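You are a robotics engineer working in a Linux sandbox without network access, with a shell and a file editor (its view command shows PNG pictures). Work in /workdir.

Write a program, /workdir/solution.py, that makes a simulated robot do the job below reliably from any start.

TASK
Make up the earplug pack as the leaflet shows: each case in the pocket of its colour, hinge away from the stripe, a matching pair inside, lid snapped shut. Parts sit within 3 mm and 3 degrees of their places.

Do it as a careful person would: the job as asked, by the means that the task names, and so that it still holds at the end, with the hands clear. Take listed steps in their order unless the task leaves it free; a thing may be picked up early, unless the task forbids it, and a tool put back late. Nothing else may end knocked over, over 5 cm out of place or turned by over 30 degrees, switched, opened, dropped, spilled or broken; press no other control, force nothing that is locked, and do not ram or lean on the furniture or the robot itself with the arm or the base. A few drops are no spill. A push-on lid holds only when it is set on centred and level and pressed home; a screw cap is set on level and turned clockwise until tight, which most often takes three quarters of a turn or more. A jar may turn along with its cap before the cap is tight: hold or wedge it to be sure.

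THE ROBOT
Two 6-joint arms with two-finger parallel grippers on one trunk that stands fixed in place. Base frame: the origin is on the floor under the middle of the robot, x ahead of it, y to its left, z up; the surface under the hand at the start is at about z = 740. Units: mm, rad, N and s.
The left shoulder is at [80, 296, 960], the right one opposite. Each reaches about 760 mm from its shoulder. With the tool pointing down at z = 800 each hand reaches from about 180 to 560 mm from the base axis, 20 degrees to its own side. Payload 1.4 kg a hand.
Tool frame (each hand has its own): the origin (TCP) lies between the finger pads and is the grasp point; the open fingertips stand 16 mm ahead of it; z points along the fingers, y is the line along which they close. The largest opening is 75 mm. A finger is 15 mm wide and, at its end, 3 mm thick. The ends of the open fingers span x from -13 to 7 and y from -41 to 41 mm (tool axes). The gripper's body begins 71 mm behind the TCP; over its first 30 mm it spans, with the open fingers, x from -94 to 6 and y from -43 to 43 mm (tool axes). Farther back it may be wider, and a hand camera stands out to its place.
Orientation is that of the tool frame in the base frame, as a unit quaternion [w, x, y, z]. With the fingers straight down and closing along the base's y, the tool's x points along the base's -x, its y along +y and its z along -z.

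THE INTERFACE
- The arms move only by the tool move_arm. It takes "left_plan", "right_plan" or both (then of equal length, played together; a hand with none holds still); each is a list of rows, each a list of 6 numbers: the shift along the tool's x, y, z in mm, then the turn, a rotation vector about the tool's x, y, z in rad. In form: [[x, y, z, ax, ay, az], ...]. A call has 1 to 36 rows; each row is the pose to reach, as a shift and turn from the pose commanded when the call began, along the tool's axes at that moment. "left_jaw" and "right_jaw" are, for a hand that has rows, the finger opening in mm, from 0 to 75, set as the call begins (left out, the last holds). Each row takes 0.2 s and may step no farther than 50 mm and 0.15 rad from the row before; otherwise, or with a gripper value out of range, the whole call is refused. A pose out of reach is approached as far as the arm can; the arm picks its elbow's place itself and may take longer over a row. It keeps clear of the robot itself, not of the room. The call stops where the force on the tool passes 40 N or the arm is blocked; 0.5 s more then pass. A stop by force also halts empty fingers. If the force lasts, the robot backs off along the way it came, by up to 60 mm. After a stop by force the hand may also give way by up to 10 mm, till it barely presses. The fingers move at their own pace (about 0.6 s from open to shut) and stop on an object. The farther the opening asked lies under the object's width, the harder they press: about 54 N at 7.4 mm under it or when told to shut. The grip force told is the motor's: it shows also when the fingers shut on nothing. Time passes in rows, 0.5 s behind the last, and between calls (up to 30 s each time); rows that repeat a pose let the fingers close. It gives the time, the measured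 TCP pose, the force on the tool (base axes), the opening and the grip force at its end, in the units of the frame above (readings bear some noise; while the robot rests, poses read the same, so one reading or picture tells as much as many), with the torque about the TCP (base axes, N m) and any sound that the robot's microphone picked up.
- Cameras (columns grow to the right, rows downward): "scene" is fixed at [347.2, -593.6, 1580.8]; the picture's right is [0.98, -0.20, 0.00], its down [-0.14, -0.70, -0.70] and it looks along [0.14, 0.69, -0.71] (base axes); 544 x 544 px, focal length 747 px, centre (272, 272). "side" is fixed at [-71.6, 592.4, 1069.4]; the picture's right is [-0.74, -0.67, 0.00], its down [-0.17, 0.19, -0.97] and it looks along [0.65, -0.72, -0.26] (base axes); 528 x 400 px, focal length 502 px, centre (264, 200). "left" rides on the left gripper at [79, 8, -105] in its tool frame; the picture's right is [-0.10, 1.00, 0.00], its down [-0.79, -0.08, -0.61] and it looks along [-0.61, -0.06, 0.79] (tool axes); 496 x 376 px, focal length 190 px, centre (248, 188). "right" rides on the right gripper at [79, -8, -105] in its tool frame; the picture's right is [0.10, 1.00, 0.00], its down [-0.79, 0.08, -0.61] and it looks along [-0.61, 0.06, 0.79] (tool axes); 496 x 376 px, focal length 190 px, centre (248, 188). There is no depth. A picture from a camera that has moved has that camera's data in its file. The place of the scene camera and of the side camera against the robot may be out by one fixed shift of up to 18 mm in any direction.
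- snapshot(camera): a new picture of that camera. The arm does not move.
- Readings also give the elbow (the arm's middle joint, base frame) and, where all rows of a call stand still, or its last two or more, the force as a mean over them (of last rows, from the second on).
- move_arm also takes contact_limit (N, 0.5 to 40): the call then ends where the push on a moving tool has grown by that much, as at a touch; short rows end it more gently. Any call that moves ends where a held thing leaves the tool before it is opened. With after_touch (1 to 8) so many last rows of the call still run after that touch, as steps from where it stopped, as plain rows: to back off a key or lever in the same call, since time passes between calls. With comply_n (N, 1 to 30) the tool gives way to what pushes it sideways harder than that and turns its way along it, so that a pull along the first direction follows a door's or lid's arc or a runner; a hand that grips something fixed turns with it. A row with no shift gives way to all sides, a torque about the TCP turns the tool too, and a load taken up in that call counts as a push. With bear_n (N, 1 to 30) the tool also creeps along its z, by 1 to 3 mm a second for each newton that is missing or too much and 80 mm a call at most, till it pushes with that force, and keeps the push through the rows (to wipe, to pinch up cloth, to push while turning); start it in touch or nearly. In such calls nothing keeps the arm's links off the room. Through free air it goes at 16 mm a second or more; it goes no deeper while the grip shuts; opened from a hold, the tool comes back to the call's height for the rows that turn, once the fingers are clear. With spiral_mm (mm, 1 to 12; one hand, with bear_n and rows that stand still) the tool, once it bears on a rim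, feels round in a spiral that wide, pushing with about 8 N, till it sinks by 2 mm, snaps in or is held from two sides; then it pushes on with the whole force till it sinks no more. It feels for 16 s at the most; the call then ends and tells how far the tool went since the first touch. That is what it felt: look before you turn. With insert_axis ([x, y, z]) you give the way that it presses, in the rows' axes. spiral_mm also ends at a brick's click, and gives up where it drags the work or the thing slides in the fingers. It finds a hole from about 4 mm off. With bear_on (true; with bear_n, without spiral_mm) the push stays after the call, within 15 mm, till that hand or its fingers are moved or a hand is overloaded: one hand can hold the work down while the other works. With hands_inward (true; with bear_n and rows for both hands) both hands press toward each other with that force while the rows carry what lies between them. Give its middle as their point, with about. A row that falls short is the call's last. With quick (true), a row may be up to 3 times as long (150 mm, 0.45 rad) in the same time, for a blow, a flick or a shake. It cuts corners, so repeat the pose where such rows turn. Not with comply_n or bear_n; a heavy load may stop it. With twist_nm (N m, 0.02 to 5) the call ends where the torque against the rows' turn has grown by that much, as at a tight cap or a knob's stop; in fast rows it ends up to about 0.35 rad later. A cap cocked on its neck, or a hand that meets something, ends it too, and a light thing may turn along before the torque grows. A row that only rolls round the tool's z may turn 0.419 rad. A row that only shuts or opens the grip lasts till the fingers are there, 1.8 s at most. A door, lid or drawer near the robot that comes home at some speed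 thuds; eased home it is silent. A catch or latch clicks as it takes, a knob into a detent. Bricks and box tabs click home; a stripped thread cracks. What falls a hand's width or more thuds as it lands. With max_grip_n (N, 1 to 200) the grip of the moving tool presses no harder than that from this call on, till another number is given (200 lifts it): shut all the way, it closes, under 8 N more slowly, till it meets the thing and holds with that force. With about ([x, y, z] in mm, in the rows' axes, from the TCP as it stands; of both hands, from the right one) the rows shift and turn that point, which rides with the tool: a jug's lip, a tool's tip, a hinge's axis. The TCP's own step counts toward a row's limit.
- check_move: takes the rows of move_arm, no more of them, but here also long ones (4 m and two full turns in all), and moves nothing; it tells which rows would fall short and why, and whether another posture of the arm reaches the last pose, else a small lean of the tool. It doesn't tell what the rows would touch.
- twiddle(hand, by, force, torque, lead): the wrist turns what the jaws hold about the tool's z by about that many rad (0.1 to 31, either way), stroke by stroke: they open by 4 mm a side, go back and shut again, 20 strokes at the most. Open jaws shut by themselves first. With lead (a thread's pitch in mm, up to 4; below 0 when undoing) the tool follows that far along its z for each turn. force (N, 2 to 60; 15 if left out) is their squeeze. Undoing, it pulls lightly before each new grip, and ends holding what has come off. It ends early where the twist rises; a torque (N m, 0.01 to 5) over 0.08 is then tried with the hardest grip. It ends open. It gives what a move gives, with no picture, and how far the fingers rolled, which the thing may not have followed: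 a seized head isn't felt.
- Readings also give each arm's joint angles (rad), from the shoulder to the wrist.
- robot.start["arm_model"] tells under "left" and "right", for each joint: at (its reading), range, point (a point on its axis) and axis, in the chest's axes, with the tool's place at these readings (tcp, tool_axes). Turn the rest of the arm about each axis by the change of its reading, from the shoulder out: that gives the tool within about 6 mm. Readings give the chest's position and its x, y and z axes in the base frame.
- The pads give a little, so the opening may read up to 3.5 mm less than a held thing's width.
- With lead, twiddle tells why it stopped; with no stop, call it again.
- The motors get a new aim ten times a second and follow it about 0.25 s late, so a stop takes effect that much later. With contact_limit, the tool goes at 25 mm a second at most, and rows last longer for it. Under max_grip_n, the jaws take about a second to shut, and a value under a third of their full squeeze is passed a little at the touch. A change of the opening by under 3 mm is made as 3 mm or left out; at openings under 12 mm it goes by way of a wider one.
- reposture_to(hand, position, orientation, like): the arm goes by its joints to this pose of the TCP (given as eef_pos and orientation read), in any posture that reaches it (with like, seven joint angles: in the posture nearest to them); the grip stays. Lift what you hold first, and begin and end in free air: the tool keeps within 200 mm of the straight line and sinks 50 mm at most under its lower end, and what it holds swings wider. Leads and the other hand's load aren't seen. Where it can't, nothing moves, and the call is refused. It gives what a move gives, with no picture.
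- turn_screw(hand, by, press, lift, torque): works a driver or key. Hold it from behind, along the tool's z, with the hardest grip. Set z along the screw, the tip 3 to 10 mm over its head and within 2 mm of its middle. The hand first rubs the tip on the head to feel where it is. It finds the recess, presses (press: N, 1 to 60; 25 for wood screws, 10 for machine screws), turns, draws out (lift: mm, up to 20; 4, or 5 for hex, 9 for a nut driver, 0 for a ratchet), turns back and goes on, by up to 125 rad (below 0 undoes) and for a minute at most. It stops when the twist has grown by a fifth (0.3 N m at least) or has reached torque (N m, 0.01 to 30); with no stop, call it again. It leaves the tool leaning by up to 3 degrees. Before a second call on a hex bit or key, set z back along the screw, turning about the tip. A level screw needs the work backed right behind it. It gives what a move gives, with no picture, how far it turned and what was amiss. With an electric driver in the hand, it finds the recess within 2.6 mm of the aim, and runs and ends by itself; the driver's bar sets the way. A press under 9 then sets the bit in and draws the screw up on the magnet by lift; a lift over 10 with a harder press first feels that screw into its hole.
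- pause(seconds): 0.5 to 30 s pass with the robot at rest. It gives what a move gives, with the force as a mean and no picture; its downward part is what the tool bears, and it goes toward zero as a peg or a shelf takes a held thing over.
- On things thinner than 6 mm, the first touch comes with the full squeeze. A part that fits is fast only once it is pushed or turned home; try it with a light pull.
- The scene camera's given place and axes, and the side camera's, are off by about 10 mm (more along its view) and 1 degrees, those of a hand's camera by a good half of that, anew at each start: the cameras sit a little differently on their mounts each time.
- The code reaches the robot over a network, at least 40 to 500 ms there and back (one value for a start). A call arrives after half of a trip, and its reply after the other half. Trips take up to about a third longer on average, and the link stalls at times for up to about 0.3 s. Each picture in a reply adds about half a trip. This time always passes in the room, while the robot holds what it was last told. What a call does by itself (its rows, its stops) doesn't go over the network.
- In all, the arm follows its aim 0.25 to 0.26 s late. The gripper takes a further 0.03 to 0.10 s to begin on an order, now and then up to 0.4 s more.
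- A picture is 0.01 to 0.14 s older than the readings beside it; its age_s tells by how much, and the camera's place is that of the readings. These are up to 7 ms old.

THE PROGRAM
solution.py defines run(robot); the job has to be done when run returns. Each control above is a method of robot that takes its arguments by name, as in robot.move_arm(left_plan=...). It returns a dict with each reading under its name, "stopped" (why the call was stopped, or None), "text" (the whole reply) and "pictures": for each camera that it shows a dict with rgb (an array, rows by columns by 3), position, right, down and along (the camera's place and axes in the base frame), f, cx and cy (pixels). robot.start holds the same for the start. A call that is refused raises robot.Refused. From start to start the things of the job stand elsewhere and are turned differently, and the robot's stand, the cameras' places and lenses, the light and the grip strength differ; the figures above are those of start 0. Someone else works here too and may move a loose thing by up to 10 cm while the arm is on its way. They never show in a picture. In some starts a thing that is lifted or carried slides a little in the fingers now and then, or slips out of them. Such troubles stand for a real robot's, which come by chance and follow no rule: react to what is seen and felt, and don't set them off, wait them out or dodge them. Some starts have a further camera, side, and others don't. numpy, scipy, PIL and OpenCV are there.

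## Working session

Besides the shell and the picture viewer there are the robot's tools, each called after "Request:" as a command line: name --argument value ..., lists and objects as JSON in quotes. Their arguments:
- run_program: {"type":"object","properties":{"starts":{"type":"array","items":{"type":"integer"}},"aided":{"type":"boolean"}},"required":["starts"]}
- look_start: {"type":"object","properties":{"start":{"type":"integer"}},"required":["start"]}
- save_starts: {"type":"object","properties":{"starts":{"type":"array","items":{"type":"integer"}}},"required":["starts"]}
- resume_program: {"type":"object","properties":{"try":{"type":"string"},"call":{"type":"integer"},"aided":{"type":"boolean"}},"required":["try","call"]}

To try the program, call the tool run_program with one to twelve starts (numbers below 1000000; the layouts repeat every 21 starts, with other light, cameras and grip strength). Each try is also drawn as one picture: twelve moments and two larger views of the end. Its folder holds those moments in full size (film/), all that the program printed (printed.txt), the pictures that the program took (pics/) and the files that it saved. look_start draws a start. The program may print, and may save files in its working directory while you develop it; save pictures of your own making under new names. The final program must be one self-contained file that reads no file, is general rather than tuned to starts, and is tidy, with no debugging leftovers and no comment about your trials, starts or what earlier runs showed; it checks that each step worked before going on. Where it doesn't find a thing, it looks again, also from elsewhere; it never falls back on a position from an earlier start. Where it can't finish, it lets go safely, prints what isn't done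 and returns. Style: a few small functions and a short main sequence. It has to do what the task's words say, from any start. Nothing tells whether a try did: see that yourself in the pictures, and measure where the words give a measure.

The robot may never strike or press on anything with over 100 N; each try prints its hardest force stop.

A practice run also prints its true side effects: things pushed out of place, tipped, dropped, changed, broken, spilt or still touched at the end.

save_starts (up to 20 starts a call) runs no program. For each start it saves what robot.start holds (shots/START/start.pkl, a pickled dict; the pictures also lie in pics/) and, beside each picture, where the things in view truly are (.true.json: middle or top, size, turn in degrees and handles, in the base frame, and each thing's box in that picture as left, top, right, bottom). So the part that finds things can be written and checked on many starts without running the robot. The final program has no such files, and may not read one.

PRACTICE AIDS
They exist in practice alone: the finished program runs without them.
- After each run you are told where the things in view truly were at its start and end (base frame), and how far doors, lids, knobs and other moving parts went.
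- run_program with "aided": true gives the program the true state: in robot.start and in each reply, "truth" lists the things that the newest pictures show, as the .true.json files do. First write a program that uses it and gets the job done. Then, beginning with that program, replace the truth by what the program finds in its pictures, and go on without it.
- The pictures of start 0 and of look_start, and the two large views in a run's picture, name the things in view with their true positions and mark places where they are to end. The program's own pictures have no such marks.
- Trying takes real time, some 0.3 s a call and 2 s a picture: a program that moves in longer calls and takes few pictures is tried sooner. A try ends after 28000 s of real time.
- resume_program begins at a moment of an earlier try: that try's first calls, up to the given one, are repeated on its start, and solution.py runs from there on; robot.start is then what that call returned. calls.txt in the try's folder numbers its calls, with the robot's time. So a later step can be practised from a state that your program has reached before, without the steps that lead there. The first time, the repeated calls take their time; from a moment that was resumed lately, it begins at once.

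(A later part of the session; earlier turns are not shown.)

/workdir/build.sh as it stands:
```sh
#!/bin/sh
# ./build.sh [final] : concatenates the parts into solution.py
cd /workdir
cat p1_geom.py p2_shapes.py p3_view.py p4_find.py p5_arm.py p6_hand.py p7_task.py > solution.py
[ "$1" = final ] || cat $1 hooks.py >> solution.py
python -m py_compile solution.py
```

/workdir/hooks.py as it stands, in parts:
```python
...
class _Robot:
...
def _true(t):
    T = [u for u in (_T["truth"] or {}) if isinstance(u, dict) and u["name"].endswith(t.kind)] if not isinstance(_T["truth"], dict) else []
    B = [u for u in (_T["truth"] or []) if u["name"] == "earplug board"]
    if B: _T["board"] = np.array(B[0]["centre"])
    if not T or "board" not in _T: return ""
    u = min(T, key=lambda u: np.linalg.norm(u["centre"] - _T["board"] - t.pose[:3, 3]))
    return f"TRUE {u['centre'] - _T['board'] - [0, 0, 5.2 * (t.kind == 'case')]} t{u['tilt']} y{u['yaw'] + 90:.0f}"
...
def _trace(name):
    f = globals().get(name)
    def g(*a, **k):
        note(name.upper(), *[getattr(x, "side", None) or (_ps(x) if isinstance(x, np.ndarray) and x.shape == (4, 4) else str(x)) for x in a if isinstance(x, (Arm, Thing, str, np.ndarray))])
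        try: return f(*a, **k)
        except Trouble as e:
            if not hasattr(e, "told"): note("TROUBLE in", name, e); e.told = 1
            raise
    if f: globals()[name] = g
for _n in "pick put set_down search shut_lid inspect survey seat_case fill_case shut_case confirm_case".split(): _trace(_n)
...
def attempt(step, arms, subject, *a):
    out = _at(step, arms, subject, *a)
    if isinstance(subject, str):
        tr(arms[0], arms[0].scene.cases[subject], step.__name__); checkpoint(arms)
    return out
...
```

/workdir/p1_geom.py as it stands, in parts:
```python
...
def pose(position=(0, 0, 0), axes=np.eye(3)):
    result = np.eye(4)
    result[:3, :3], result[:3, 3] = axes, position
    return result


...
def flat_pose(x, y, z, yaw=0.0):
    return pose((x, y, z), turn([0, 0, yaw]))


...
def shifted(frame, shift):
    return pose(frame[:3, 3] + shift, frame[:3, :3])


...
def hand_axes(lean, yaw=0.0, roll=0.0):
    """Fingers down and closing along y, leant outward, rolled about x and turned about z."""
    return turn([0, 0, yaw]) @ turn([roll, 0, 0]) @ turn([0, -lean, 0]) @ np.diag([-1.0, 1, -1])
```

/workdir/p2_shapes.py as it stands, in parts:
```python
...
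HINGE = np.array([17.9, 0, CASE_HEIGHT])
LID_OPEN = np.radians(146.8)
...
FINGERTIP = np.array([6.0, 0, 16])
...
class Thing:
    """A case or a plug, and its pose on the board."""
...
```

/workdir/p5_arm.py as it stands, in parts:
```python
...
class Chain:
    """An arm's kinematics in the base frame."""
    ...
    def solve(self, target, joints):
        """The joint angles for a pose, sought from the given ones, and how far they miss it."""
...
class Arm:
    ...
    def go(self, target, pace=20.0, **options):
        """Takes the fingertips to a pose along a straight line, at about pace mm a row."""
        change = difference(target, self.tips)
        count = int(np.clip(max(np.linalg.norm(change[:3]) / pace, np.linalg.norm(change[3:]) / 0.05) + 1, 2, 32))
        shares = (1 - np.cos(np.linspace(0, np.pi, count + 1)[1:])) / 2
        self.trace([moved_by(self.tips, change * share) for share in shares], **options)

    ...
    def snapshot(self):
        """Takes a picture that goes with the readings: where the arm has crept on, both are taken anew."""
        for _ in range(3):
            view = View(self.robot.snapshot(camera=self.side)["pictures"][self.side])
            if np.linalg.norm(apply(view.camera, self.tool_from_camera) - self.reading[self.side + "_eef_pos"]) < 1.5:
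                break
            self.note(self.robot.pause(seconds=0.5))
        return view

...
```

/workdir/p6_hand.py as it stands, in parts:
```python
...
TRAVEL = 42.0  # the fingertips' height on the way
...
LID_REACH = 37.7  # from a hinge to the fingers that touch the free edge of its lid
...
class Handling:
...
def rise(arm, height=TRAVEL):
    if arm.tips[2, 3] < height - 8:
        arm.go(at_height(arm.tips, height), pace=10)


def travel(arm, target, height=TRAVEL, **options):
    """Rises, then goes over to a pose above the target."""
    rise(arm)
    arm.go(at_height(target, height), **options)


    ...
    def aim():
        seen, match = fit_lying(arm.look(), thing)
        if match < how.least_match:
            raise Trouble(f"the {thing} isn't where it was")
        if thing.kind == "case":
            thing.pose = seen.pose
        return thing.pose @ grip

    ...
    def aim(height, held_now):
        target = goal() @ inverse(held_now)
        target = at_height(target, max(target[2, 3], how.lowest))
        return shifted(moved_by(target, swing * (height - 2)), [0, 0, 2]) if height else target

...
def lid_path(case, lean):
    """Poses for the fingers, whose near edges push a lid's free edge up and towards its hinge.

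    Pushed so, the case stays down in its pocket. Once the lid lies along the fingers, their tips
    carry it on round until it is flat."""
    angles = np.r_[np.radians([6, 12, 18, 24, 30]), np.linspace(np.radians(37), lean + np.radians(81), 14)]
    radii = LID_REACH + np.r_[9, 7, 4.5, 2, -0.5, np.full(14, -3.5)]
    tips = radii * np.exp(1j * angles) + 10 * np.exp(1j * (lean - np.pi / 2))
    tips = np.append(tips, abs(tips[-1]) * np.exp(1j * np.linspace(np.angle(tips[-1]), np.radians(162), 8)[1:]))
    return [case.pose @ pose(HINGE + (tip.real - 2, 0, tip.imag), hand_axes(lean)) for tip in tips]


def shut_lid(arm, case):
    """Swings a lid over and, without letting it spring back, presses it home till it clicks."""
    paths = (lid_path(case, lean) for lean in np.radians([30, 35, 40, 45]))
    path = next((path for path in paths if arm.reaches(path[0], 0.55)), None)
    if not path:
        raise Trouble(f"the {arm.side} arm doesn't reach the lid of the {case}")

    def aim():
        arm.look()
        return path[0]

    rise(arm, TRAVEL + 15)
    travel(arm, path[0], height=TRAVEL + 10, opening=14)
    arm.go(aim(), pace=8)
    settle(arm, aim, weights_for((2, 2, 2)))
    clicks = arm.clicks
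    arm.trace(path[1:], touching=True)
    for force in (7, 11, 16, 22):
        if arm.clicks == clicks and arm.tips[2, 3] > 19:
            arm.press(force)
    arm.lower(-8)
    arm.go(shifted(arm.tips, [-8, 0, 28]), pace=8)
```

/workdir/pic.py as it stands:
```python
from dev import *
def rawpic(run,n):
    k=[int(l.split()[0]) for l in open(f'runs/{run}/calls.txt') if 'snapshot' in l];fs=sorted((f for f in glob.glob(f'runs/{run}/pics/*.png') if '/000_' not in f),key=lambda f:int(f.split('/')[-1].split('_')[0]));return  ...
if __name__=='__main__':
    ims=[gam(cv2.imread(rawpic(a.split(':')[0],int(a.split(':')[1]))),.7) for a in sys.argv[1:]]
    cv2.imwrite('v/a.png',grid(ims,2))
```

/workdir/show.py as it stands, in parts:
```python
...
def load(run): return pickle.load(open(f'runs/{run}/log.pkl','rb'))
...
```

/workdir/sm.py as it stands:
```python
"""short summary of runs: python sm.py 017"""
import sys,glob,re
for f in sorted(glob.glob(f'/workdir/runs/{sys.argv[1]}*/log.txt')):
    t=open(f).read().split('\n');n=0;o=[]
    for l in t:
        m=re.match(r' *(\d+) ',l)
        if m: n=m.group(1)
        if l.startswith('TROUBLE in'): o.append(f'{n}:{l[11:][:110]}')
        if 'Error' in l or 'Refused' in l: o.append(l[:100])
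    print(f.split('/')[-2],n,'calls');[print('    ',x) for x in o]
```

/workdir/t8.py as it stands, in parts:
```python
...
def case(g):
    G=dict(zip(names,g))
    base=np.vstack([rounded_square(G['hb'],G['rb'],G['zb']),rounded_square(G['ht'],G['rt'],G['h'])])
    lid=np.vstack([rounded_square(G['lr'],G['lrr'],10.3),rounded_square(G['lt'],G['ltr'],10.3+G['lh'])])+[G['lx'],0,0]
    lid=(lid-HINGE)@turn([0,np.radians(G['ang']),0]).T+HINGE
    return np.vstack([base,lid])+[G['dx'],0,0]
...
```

```bash
cd /workdir && python sm.py 023; grep "  TR " runs/023_start9/log.txt | sed 's/ f \[[^]]*\]//' | cut -c1-150; grep -c pause runs/023_start9/log.txt; grep "mount share" runs/023_start9/log.txt; grep -o " c[0-9.]*$" runs/023_start9/log.txt | sort | uniq -c | tr '\n' ' '
```

```text
023_start9 683 calls
     219:pick the right hand doesn't get to its place
     388:shut_case the green case isn't shut in its pocket
     406:pick the fingers missed the green case
     409:pick the green case has moved
     432:pick the left hand doesn't get to its place
     457:pick the right hand doesn't get to its place
     460:pick the green case has moved
     505:search the yellow case isn't to be seen
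     527:search the yellow case isn't to be seen
     549:search the yellow case isn't to be seen
     571:search the yellow case isn't to be seen
     593:search the yellow case isn't to be seen
     615:search the yellow case isn't to be seen
     647:pick the left hand doesn't get to its place
     676:pick the fingers missed the green case
  TR g red lid 146.5 case [34. 83.  9.] 0.0 0 tray [30.  0.] 0.0
  TR g yellow lid 146.6 case [35. 28.  9.] 0.0 0 tray [30.  0.] 0.0
  TR g green lid 146.7 case [ 35. -27.   9.] 0.0 0 tray [30.  0.] 0.0
  TR g blue lid 146.7 case [ 34. -83.   9.] 0.0 0 tray [30.  0.] 0.0
  TR g red lid 146.7 case [34. 83.  9.] 0.0 0 tray [30.  0.] 0.0 P[ 0. -8.  3.]0,0 P[-2.  7.  3.]0,0
  TR g yellow lid 147.1 case [35. 27.  9.] 0.0 0 tray [30.  0.] 0.0 P[-3.  9.  3.]0,0 P[-1. -6.  3.]1,0
  TR g green lid 147.2 case [ 35. -27.   9.] 0.0 0 tray [30.  0.] 0.0 P[-3.  8.  3.]-4,0 P[-1. -8.  3.]0,0
  TR g blue lid 147.3 case [ 34. -83.   9.] -1.0 0 tray [30.  0.] 0.0 P[-1. -8.  3.]-3,0 P[-3.  9.  3.]0,0
  TR g red lid -0.0 case [35. 82.  9.] 0.0 0 tray [29.  0.] 0.0 P[ 0. -7.  3.]2,0 P[-1.  7.  3.]1,0
  TR g yellow lid -0.0 case [36. 26.  9.] 0.0 0 tray [30.  0.] 0.0 P[-3.  9.  3.]0,0 P[-1. -6.  3.]3,0
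  TR g green lid 155.2 case [35. 27. 12.] -16.0 9 tray [29.  1.] 0.0 P[-2.  5.  2.]-4,45 P[-3. -7.  2.]-12,9
  TR g blue lid -0.0 case [ 34. -82.   9.] 0.0 0 tray [29.  1.] 0.0 P[-1. -7.  3.]5,0 P[-3.  8.  3.]5,0
  TR g red lid -0.0 case [34. 83.  9.] 0.0 0 tray [29.  1.] 0.0 P[ 1. -7.  3.]3,0 P[-1.  7.  3.]2,0
  TR g yellow lid None case [35. 27. 12.] -15.0 8 tray [29.  1.] 0.0 P[-2.  5.  2.]-4,45 P[-3. -7.  2.]-12,8
  TR g green lid 154.9 case [ 23. -26.  12.] 0.0 10 tray [29.  1.] 0.0 P[3. 8. 2.]-5,10 P[ 3. -4.  2.]5,47
  TR g blue lid -0.0 case [ 34. -82.   9.] 0.0 0 tray [29.  1.] 0.0 P[-1. -7.  3.]5,0 P[-3.  8.  3.]5,0
1
  mount share 1.0 [-4.3 -3.2  8.3][0.1 0.  0.1]
  mount share 0.99 [-4.5  0.7  6.5][-0.4  0.3  0. ]
      1  c0.1       3  c0.2      18  c0.3      27  c0.4      41  c0.5      36  c0.6      22  c0.7      36  c0.8      22  c0.9      16  c1.0      22  c1.1      12  c1.2      12  c1.3       3  c1.4       4  c1.5 
```

```bash
cd /workdir && grep -n -A26 "SHUT_LID . *.* green" runs/023_start9/log.txt | head -28 | cut -c1-170; grep -A14 "SHUT_LID .* yellow" runs/023_start9/log.txt | head -14 | cut -c1-170
```

```text
556:SHUT_LID left green case
557- 374 l 9r (103.5,-27.1,44.3|r0.3 p39.5 y0.1) dq[ -37  332 -580   33   82  -92] miss[  1 -25  24  -9   0  -1] w13.6 F[ 7 -5  0] 
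558- 376 pause 
559- 377 look (101.1,-26.1,40.1|r0.6 p39.0 y0.1) jump[-2.4  1.  -4.2] sh 0.81 chi 2.0 tray[ 0.2 -0.5] c0.9
560- 378 l 8r (99.7,-26.2,4.7|r0.6 p39.1 y-0.0) dq[   0   -5  135 -150    0    0] miss[-2 -4 -8 -7 -1  0] w13.6 F[-6  4 -1] 
561- 379 look (100.4,-25.6,6.4|r0.6 p39.2 y0.1) jump[0.7 0.6 1.7] sh 0.75 chi 1.4 tray[ 0.4 -0.5] c1.0
562- 380 l 6r (105.0,-28.7,11.7|r-0.2 p40.3 y0.2) dq[  0  -5   0 -13   0   0] miss[ 0 -3  7  1  1 -2] w13.6 F[-2  1  0] 
563- 381 look (105.4,-28.9,11.9|r-0.2 p40.3 y0.1) jump[ 0.4 -0.1  0.2] sh 0.78 chi 1.1 tray[ 0.3 -0.6] c1.1
564- 382 l 29r (29.1,-27.3,18.8|r-0.1 p40.5 y0.4) dq[  77 -387  727 -310   43   67] miss[ 0 -3 -8 18 -7 -3] w13.6 F[-2  2 -1] 
565- 383 l 7r (31.7,-28.1,25.1|r-0.6 p41.0 y0.5) dq[  0 -14   0   0   0   0] miss[ 2 -3  0  2  1  0] w13.6 F[0 0 0] 
566- 384 l 8r (24.2,-27.3,53.3|r-0.7 p41.1 y0.6) dq[  9 -75  21  57   5   8] miss[ 2  1 -3  4  0 -1] w13.6 F[-2  0 -1] 
567-INSPECT green case
568- 385 l 12r (10.1,18.1,56.4|r0.1 p20.0 y-0.1) dq[-127  166 -437  578 -229  -45] miss[ 1  2  1 -3  0  2] w13.6 F[-1  0  1] 
569- 386 look (10.2,16.1,56.6|r-0.1 p20.2 y-0.3) jump[ 0.2 -2.   0.2] sh 0.94 chi 1.9 tray[ 0.  -0.6] c0.6
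570- 387 l 10r (11.3,-72.3,56.7|r-0.2 p35.3 y0.0) dq[ 191    1   62 -244  208  129] miss[ 2  5 -6  8  0  2] w13.6 F[-3  1  0] 
571- 388 look (11.1,-71.7,56.3|r-0.2 p35.2 y0.0) jump[-0.2  0.5 -0.4] sh 0.91 chi 0.8 tray[-0.3 -0.3] c1.3
572-       green case (35.7,-27.7,4.1|r-0.1 p0.9 y-0.0) d[1.2 0.1 0.6] lid -0 sh 0.14 ov 0.61 TRUE [ 24.  -27.    6.8] t9 y1
573-       green case (37.2,-27.0,6.1|r-0.2 p-2.3 y-0.2) d[2.6 0.9 2.6] lid 147 sh 0.32 ov 0.58 TRUE [ 24.  -27.    6.8] t9 y1
574-TROUBLE in shut_case the green case isn't shut in its pocket
575-SHUT_CASE green
576-FILL_CASE green
577-SEAT_CASE green
578-SEARCH green case
579- 389 l 8r (-34.8,-71.2,101.4|r-0.4 p28.1 y-0.1) dq[  26 -102  -23  242  -61   58] miss[ 0  4 -2  4  4  0] w13.6 F[ 2 -3  1] 
580- 390 look (-33.8,-70.2,102.2|r-0.4 p28.2 y-0.0) jump[1.  1.  0.8] sh 0.88 chi 1.5 tray[-0.4 -0.3] c0.7
581-       spot green case (79.5,-25.2,-0.0|r-0.0 p-0.0 y-173.1) 0.72
582-PICK left green case (-3.0,0.0,5.9|r0.0 p43.0 y180.0)
SHUT_LID left yellow case
 363 l 10r (102.7,27.4,54.0|r-0.1 p35.1 y0.0) dq[ -18  208 -309 -136   97  -64] miss[ 1  7 -6  2  1  0] w13.6 F[-4  3  0] 
 364 look (101.5,27.5,53.0|r-0.1 p34.8 y-0.1) jump[-1.2  0.  -1. ] sh 0.86 chi 1.4 tray[-0.3 -0.2] c1.1
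 365 l 10r (102.2,27.4,9.8|r0.1 p34.9 y-0.0) dq[   1   49   74 -124    3    1] miss[ 0  0 -1  0  0  1] w13.6 F[-5  2 -1] 
 366 look (102.7,27.2,11.2|r-0.0 p35.1 y-0.0) jump[ 0.5 -0.2  1.4] sh 0.85 chi 1.0 tray[-0.4 -0.2] c1.0
 367 l 29r (30.3,28.0,21.4|r0.1 p35.6 y0.5) dq[  66 -344  631 -271   34   59] miss[  1  -4   3   8 -10  -2] w13.6 F[-4  2  1] {'heard': 'click'}
 368 l 7r (32.2,26.9,26.4|r-0.2 p36.2 y0.5) dq[  0 -15   0   0   0   0] miss[ 0 -6  0  2  0  0] w13.6 F[0 1 0] 
 369 l 8r (24.6,27.8,52.7|r-0.2 p36.1 y0.6) dq[  8 -75  18  59   4   7] miss[ 3 -3 -1  3  2  0] w13.6 F[ 0 -1  0] 
INSPECT yellow case
 370 l 13r (9.2,72.9,55.0|r0.1 p11.9 y0.1) dq[-134  290 -647  725 -218  -70] miss[ 0  3 -7  1 -1 -2] w13.6 F[-1 -1 -1] 
 371 look (9.8,73.3,54.8|r0.1 p12.1 y0.1) jump[ 0.6  0.4 -0.3] sh 0.95 chi 1.4 tray[-0.3 -0.3] c0.5
 372 l 10r (8.9,-16.8,49.7|r0.3 p27.5 y-0.1) dq[ 200 -120  264 -367  178  154] miss[  0 -10   1   1   1   1] w13.6 F[ 1 -2 -1] 
 373 look (9.0,-16.5,49.3|r0.2 p27.4 y0.1) jump[ 0.1  0.2 -0.4] sh 0.90 chi 0.8 tray[ 0.1 -0.3] c1.0
       yellow case (35.7,26.5,4.5|r0.2 p-3.6 y0.4) d[ 0.5 -0.5  1. ] lid 0 sh 0.83 ov 0.68 TRUE [36.  26.   3.8] t0 y0
```

```bash
cd /workdir && cat > tt.py <<'E'
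"""truth near a board point at given looks: python tt.py RUN x y n1 n2 (range)"""
from show import *
run=sys.argv[1];x,y,a,b=map(float,sys.argv[2:6]);R=float(sys.argv[6]) if len(sys.argv)>6 else 26
B=None;last=None
for d in load(run):
    for u in d.get('truth') or []:
        if u['name']=='earplug board' and B is None: B=np.array(u['centre'])
    if 'look' in d and a<=d['look']<=b:
        o=[]
        for u in d['truth']:
            p=np.subtract(u.get('pivot',u['centre']),B)
            if np.abs(p[:2]-[x,y]).max()<R and u['name']!='earplug board': o.append(f"{u['name'].split()[-1]}({p[0]:.0f},{p[1]:.0f},{p[2]:.0f}|"+(f"{u['now']:.0f})" if 'now' in u else f"{u['yaw']+90:.0f},t{u['tilt']})"))
        o=' '.join(sorted(o))
        if o!=last: print(d['look'],d['tips'][:3,3].round(0),f"w{d['w']:.0f}",o)
        last=o
E
python tt.py 023_start9 35 -27 370 470; rm -f v/a.png; python pic.py 023_start9:386 023_start9:390
```

```text
371 [10. 73. 55.] w14 case(36,-27,9|0,t0) plug(33,-20,12|-3,t0) plug(34,-35,12|0,t0)
373 [  9. -17.  49.] w14 case(36,-27,9|0,t0) lid(54,-27,14|148) plug(33,-20,12|-3,t0) plug(34,-35,12|0,t0)
379 [100. -26.   6.] w14 case(24,-27,12|1,t9) lid(42,-27,14|156) plug(26,-32,14|1,t29) plug(27,-20,14|-2,t9)
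386 [10. 16. 57.] w14 case(24,-27,12|1,t9) plug(26,-31,14|3,t37) plug(27,-19,14|-4,t9)
388 [ 11. -72.  56.] w14 case(24,-27,12|1,t9) lid(42,-27,14|156) plug(26,-31,14|3,t37) plug(27,-19,14|-4,t9)
409 [ 93. -28.  37.] w47 case(23,-27,12|0,t9) lid(42,-27,14|156) plug(26,-31,14|5,t46) plug(27,-19,14|-5,t9)
425 [ 79. -14.   7.] w47 case(23,-27,12|-1,t10) lid(41,-27,14|156) plug(25,-31,14|5,t47) plug(26,-19,14|-5,t10)
431 [ 82. -11.  10.] w46 case(23,-27,12|-1,t10) lid(41,-27,14|156) plug(26,-19,14|-5,t10) plug(26,-31,14|5,t47)
438 [ 77. -10.  10.] w47 case(23,-27,12|-1,t10) lid(42,-27,14|156) plug(26,-30,14|5,t47) plug(27,-19,14|-5,t10)
440 [77. -8.  9.] w47 case(23,-26,12|0,t10) lid(42,-27,14|156) plug(26,-30,14|5,t47) plug(27,-19,14|-5,t10)
444 [77. -8.  9.] w47 case(23,-26,12|0,t10) lid(41,-26,14|156) plug(26,-30,14|5,t47) plug(27,-19,14|-5,t10)
446 [77. -5. 10.] w47 case(23,-26,12|-1,t10) lid(41,-26,14|155) plug(26,-18,14|-5,t10) plug(26,-30,14|5,t47)
450 [75. -1. 11.] w46 case(23,-26,12|0,t10) lid(41,-26,14|155) plug(26,-18,14|-5,t10) plug(26,-30,14|5,t47)
```

View /workdir/v/a.png

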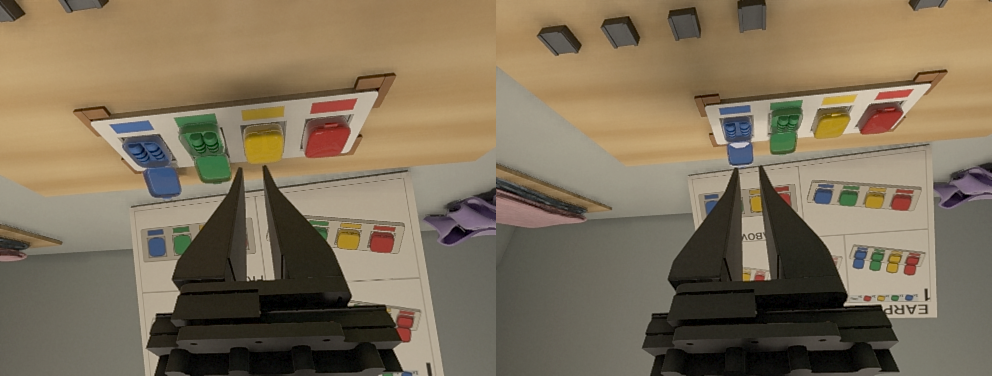

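```bash
cd /workdir
python - <<'E'
def sub(f,a,b):
    t=open(f).read(); assert t.count(a)==1,(f,a,t.count(a)); open(f,'w').write(t.replace(a,b))
t=open('p6_hand.py').read()
i=t.index('    angles = np.r_[np.radians([6');j=t.index('def shut_lid')
t=t[:i]+'''    outward = np.exp(1j * lean)
    run_up = LID_REACH * np.exp(1j * (np.pi - LID_OPEN)) + outward * np.array([7 - 19j, 6 - 16j, 4.5 - 13j, 2.5 - 9.5j, -5.5j, -3 - 1.5j])
    sweep = (LID_REACH - 3.5) * np.exp(1j * np.linspace(np.radians(39), lean + np.radians(81), 14)) - 2
    tips = np.append(run_up, sweep) - 10j * outward
    carry_on = abs(tips[-1] + 2) * np.exp(1j * np.linspace(np.angle(tips[-1] + 2), np.radians(162), 8)[1:]) - 2
    return [case.pose @ pose(HINGE + (tip.real, 0, tip.imag), hand_axes(lean)) for tip in np.append(tips, carry_on)]


'''+t[j:]
open('p6_hand.py','w').write(t)
sub('p6_hand.py','''    rise(arm, TRAVEL + 15)
    travel(arm, path[0], height=TRAVEL + 10, opening=14)
    arm.go(aim(), pace=8)
''','''    rise(arm, TRAVEL + 25)
    travel(arm, path[0], height=TRAVEL + 22, opening=14)
    arm.go(shifted(aim(), [1, 0, 10]), pace=8)
    arm.go(aim(), pace=4)
''')
sub('p6_hand.py','np.radians([30, 35, 40, 45]))','np.radians([30, 34, 38, 42, 46]))')
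sub('p5_arm.py','"_eef_pos"]) < 1.5','"_eef_pos"]) < 1.8')
sub('hooks.py','step.__name__','getattr(step, "nm", "")')
sub('hooks.py','    if f: globals()[name] = g','    g.nm = name\n    if f: globals()[name] = g')
E
./build.sh; cat > t26.py <<'E'
from dev import *
exec(open('p5_arm.py').read());exec(open('p6_hand.py').read())
s=pickle.load(open('shots/0/start.pkl','rb'));ch=Chain(s['arm_model']['left'],s['chest position'])
for y in (2,12,30,57):
  for lean in (30,34,38,42,46):
    P=lid_path(Thing('case','red',flat_pose(545,y,754.5)),np.radians(lean))
    q,m=ch.solve(P[0]@pose(-FINGERTIP),np.array([0,.6,1.5,.7,1.57,0]));print(y,lean,P[0][:3,3]-[510,0,751],f'{q[2]:.2f}' if m<.5 else '--',end=' | ')
  print()
print(np.array([p[[0,2],3]-[510,751] for p in P]).T.round(1))
E
python t26.py
```

```text
2 30 [105.01   2.    12.83] -- | 2 34 [106.47   2.    14.32] -- | 2 38 [107.82   2.    15.9 ] 0.55 | 2 42 [109.05   2.    17.58] 0.80 | 2 46 [110.17   2.    19.33] 0.96 | 
12 30 [105.01  12.    12.83] -- | 12 34 [106.47  12.    14.32] -- | 12 38 [107.82  12.    15.9 ] 0.67 | 12 42 [109.05  12.    17.58] 0.87 | 12 46 [110.17  12.    19.33] 1.02 | 
30 30 [105.01  30.    12.83] -- | 30 34 [106.47  30.    14.32] 0.57 | 30 38 [107.82  30.    15.9 ] 0.81 | 30 42 [109.05  30.    17.58] 0.98 | 30 46 [110.17  30.    19.33] 1.11 | 
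57 30 [105.01  57.    12.83] 0.53 | 57 34 [106.47  57.    14.32] 0.80 | 57 38 [107.82  57.    15.9 ] 0.97 | 57 42 [109.05  57.    17.58] 1.11 | 57 46 [110.17  57.    19.33] 1.23 | 
[[110.2 107.3 104.1 100.2  95.6  90.6  84.7  81.9  78.9  75.6  72.   68.2  64.3  60.2  56.2  52.2  48.3  44.5  40.9  37.5  35.6  33.9  32.3  30.8  29.6  28.6  27.7]
 [ 19.3  20.7  21.7  22.7  23.7  24.3  28.4  31.4  34.   36.3  38.1  39.5  40.5  41.   41.   40.5  39.6  38.2  36.4  34.2  32.8  31.2  29.5  27.6  25.6  23.5  21.3]]
```

```bash
cd /workdir && ls && wc -l p*.py hooks.py solution.py && cat build.sh
```

```text
__pycache__
base0.py
base1.py
build.sh
c2.py
cams.pkl
dev.py
e1.py
e10.py
e11.py
e12.py
e2.py
e3.py
e4.py
e5.py
e6.py
e7.py
e8.py
e9.py
hooks.py
incase.pkl
kin.py
la.py
lead.py
mont.py
old
old_p6.py
p1_geom.py
p2_shapes.py
p3_view.py
p4_find.py
p5_arm.py
p6_hand.py
p7_task.py
pic.py
pics
pl.py
runs
shots
show.py
sm.py
solution.py
start0
t1.py
t10.py
t11.py
t12.py
t13.py
t14.py
t15.py
t2.py
t20.py
t21.py
t22.py
t23.py
t24.py
t25.py
t26.py
t3.py
t4.py
t5.py
t6.py
t7.py
t8.py
t9.py
tt.py
v
v1.py
    63 p1_geom.py
   109 p2_shapes.py
   198 p3_view.py
   199 p4_find.py
   244 p5_arm.py
   180 p6_hand.py
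   225 p7_task.py
     6 pic.py
    21 pl.py
   116 hooks.py
  1334 solution.py
  2695 total
#!/bin/sh
# ./build.sh [final] : concatenates the parts into solution.py
cd /workdir
cat p1_geom.py p2_shapes.py p3_view.py p4_find.py p5_arm.py p6_hand.py p7_task.py > solution.py
[ "$1" = final ] || cat $1 hooks.py >> solution.py
python -m py_compile solution.py
```

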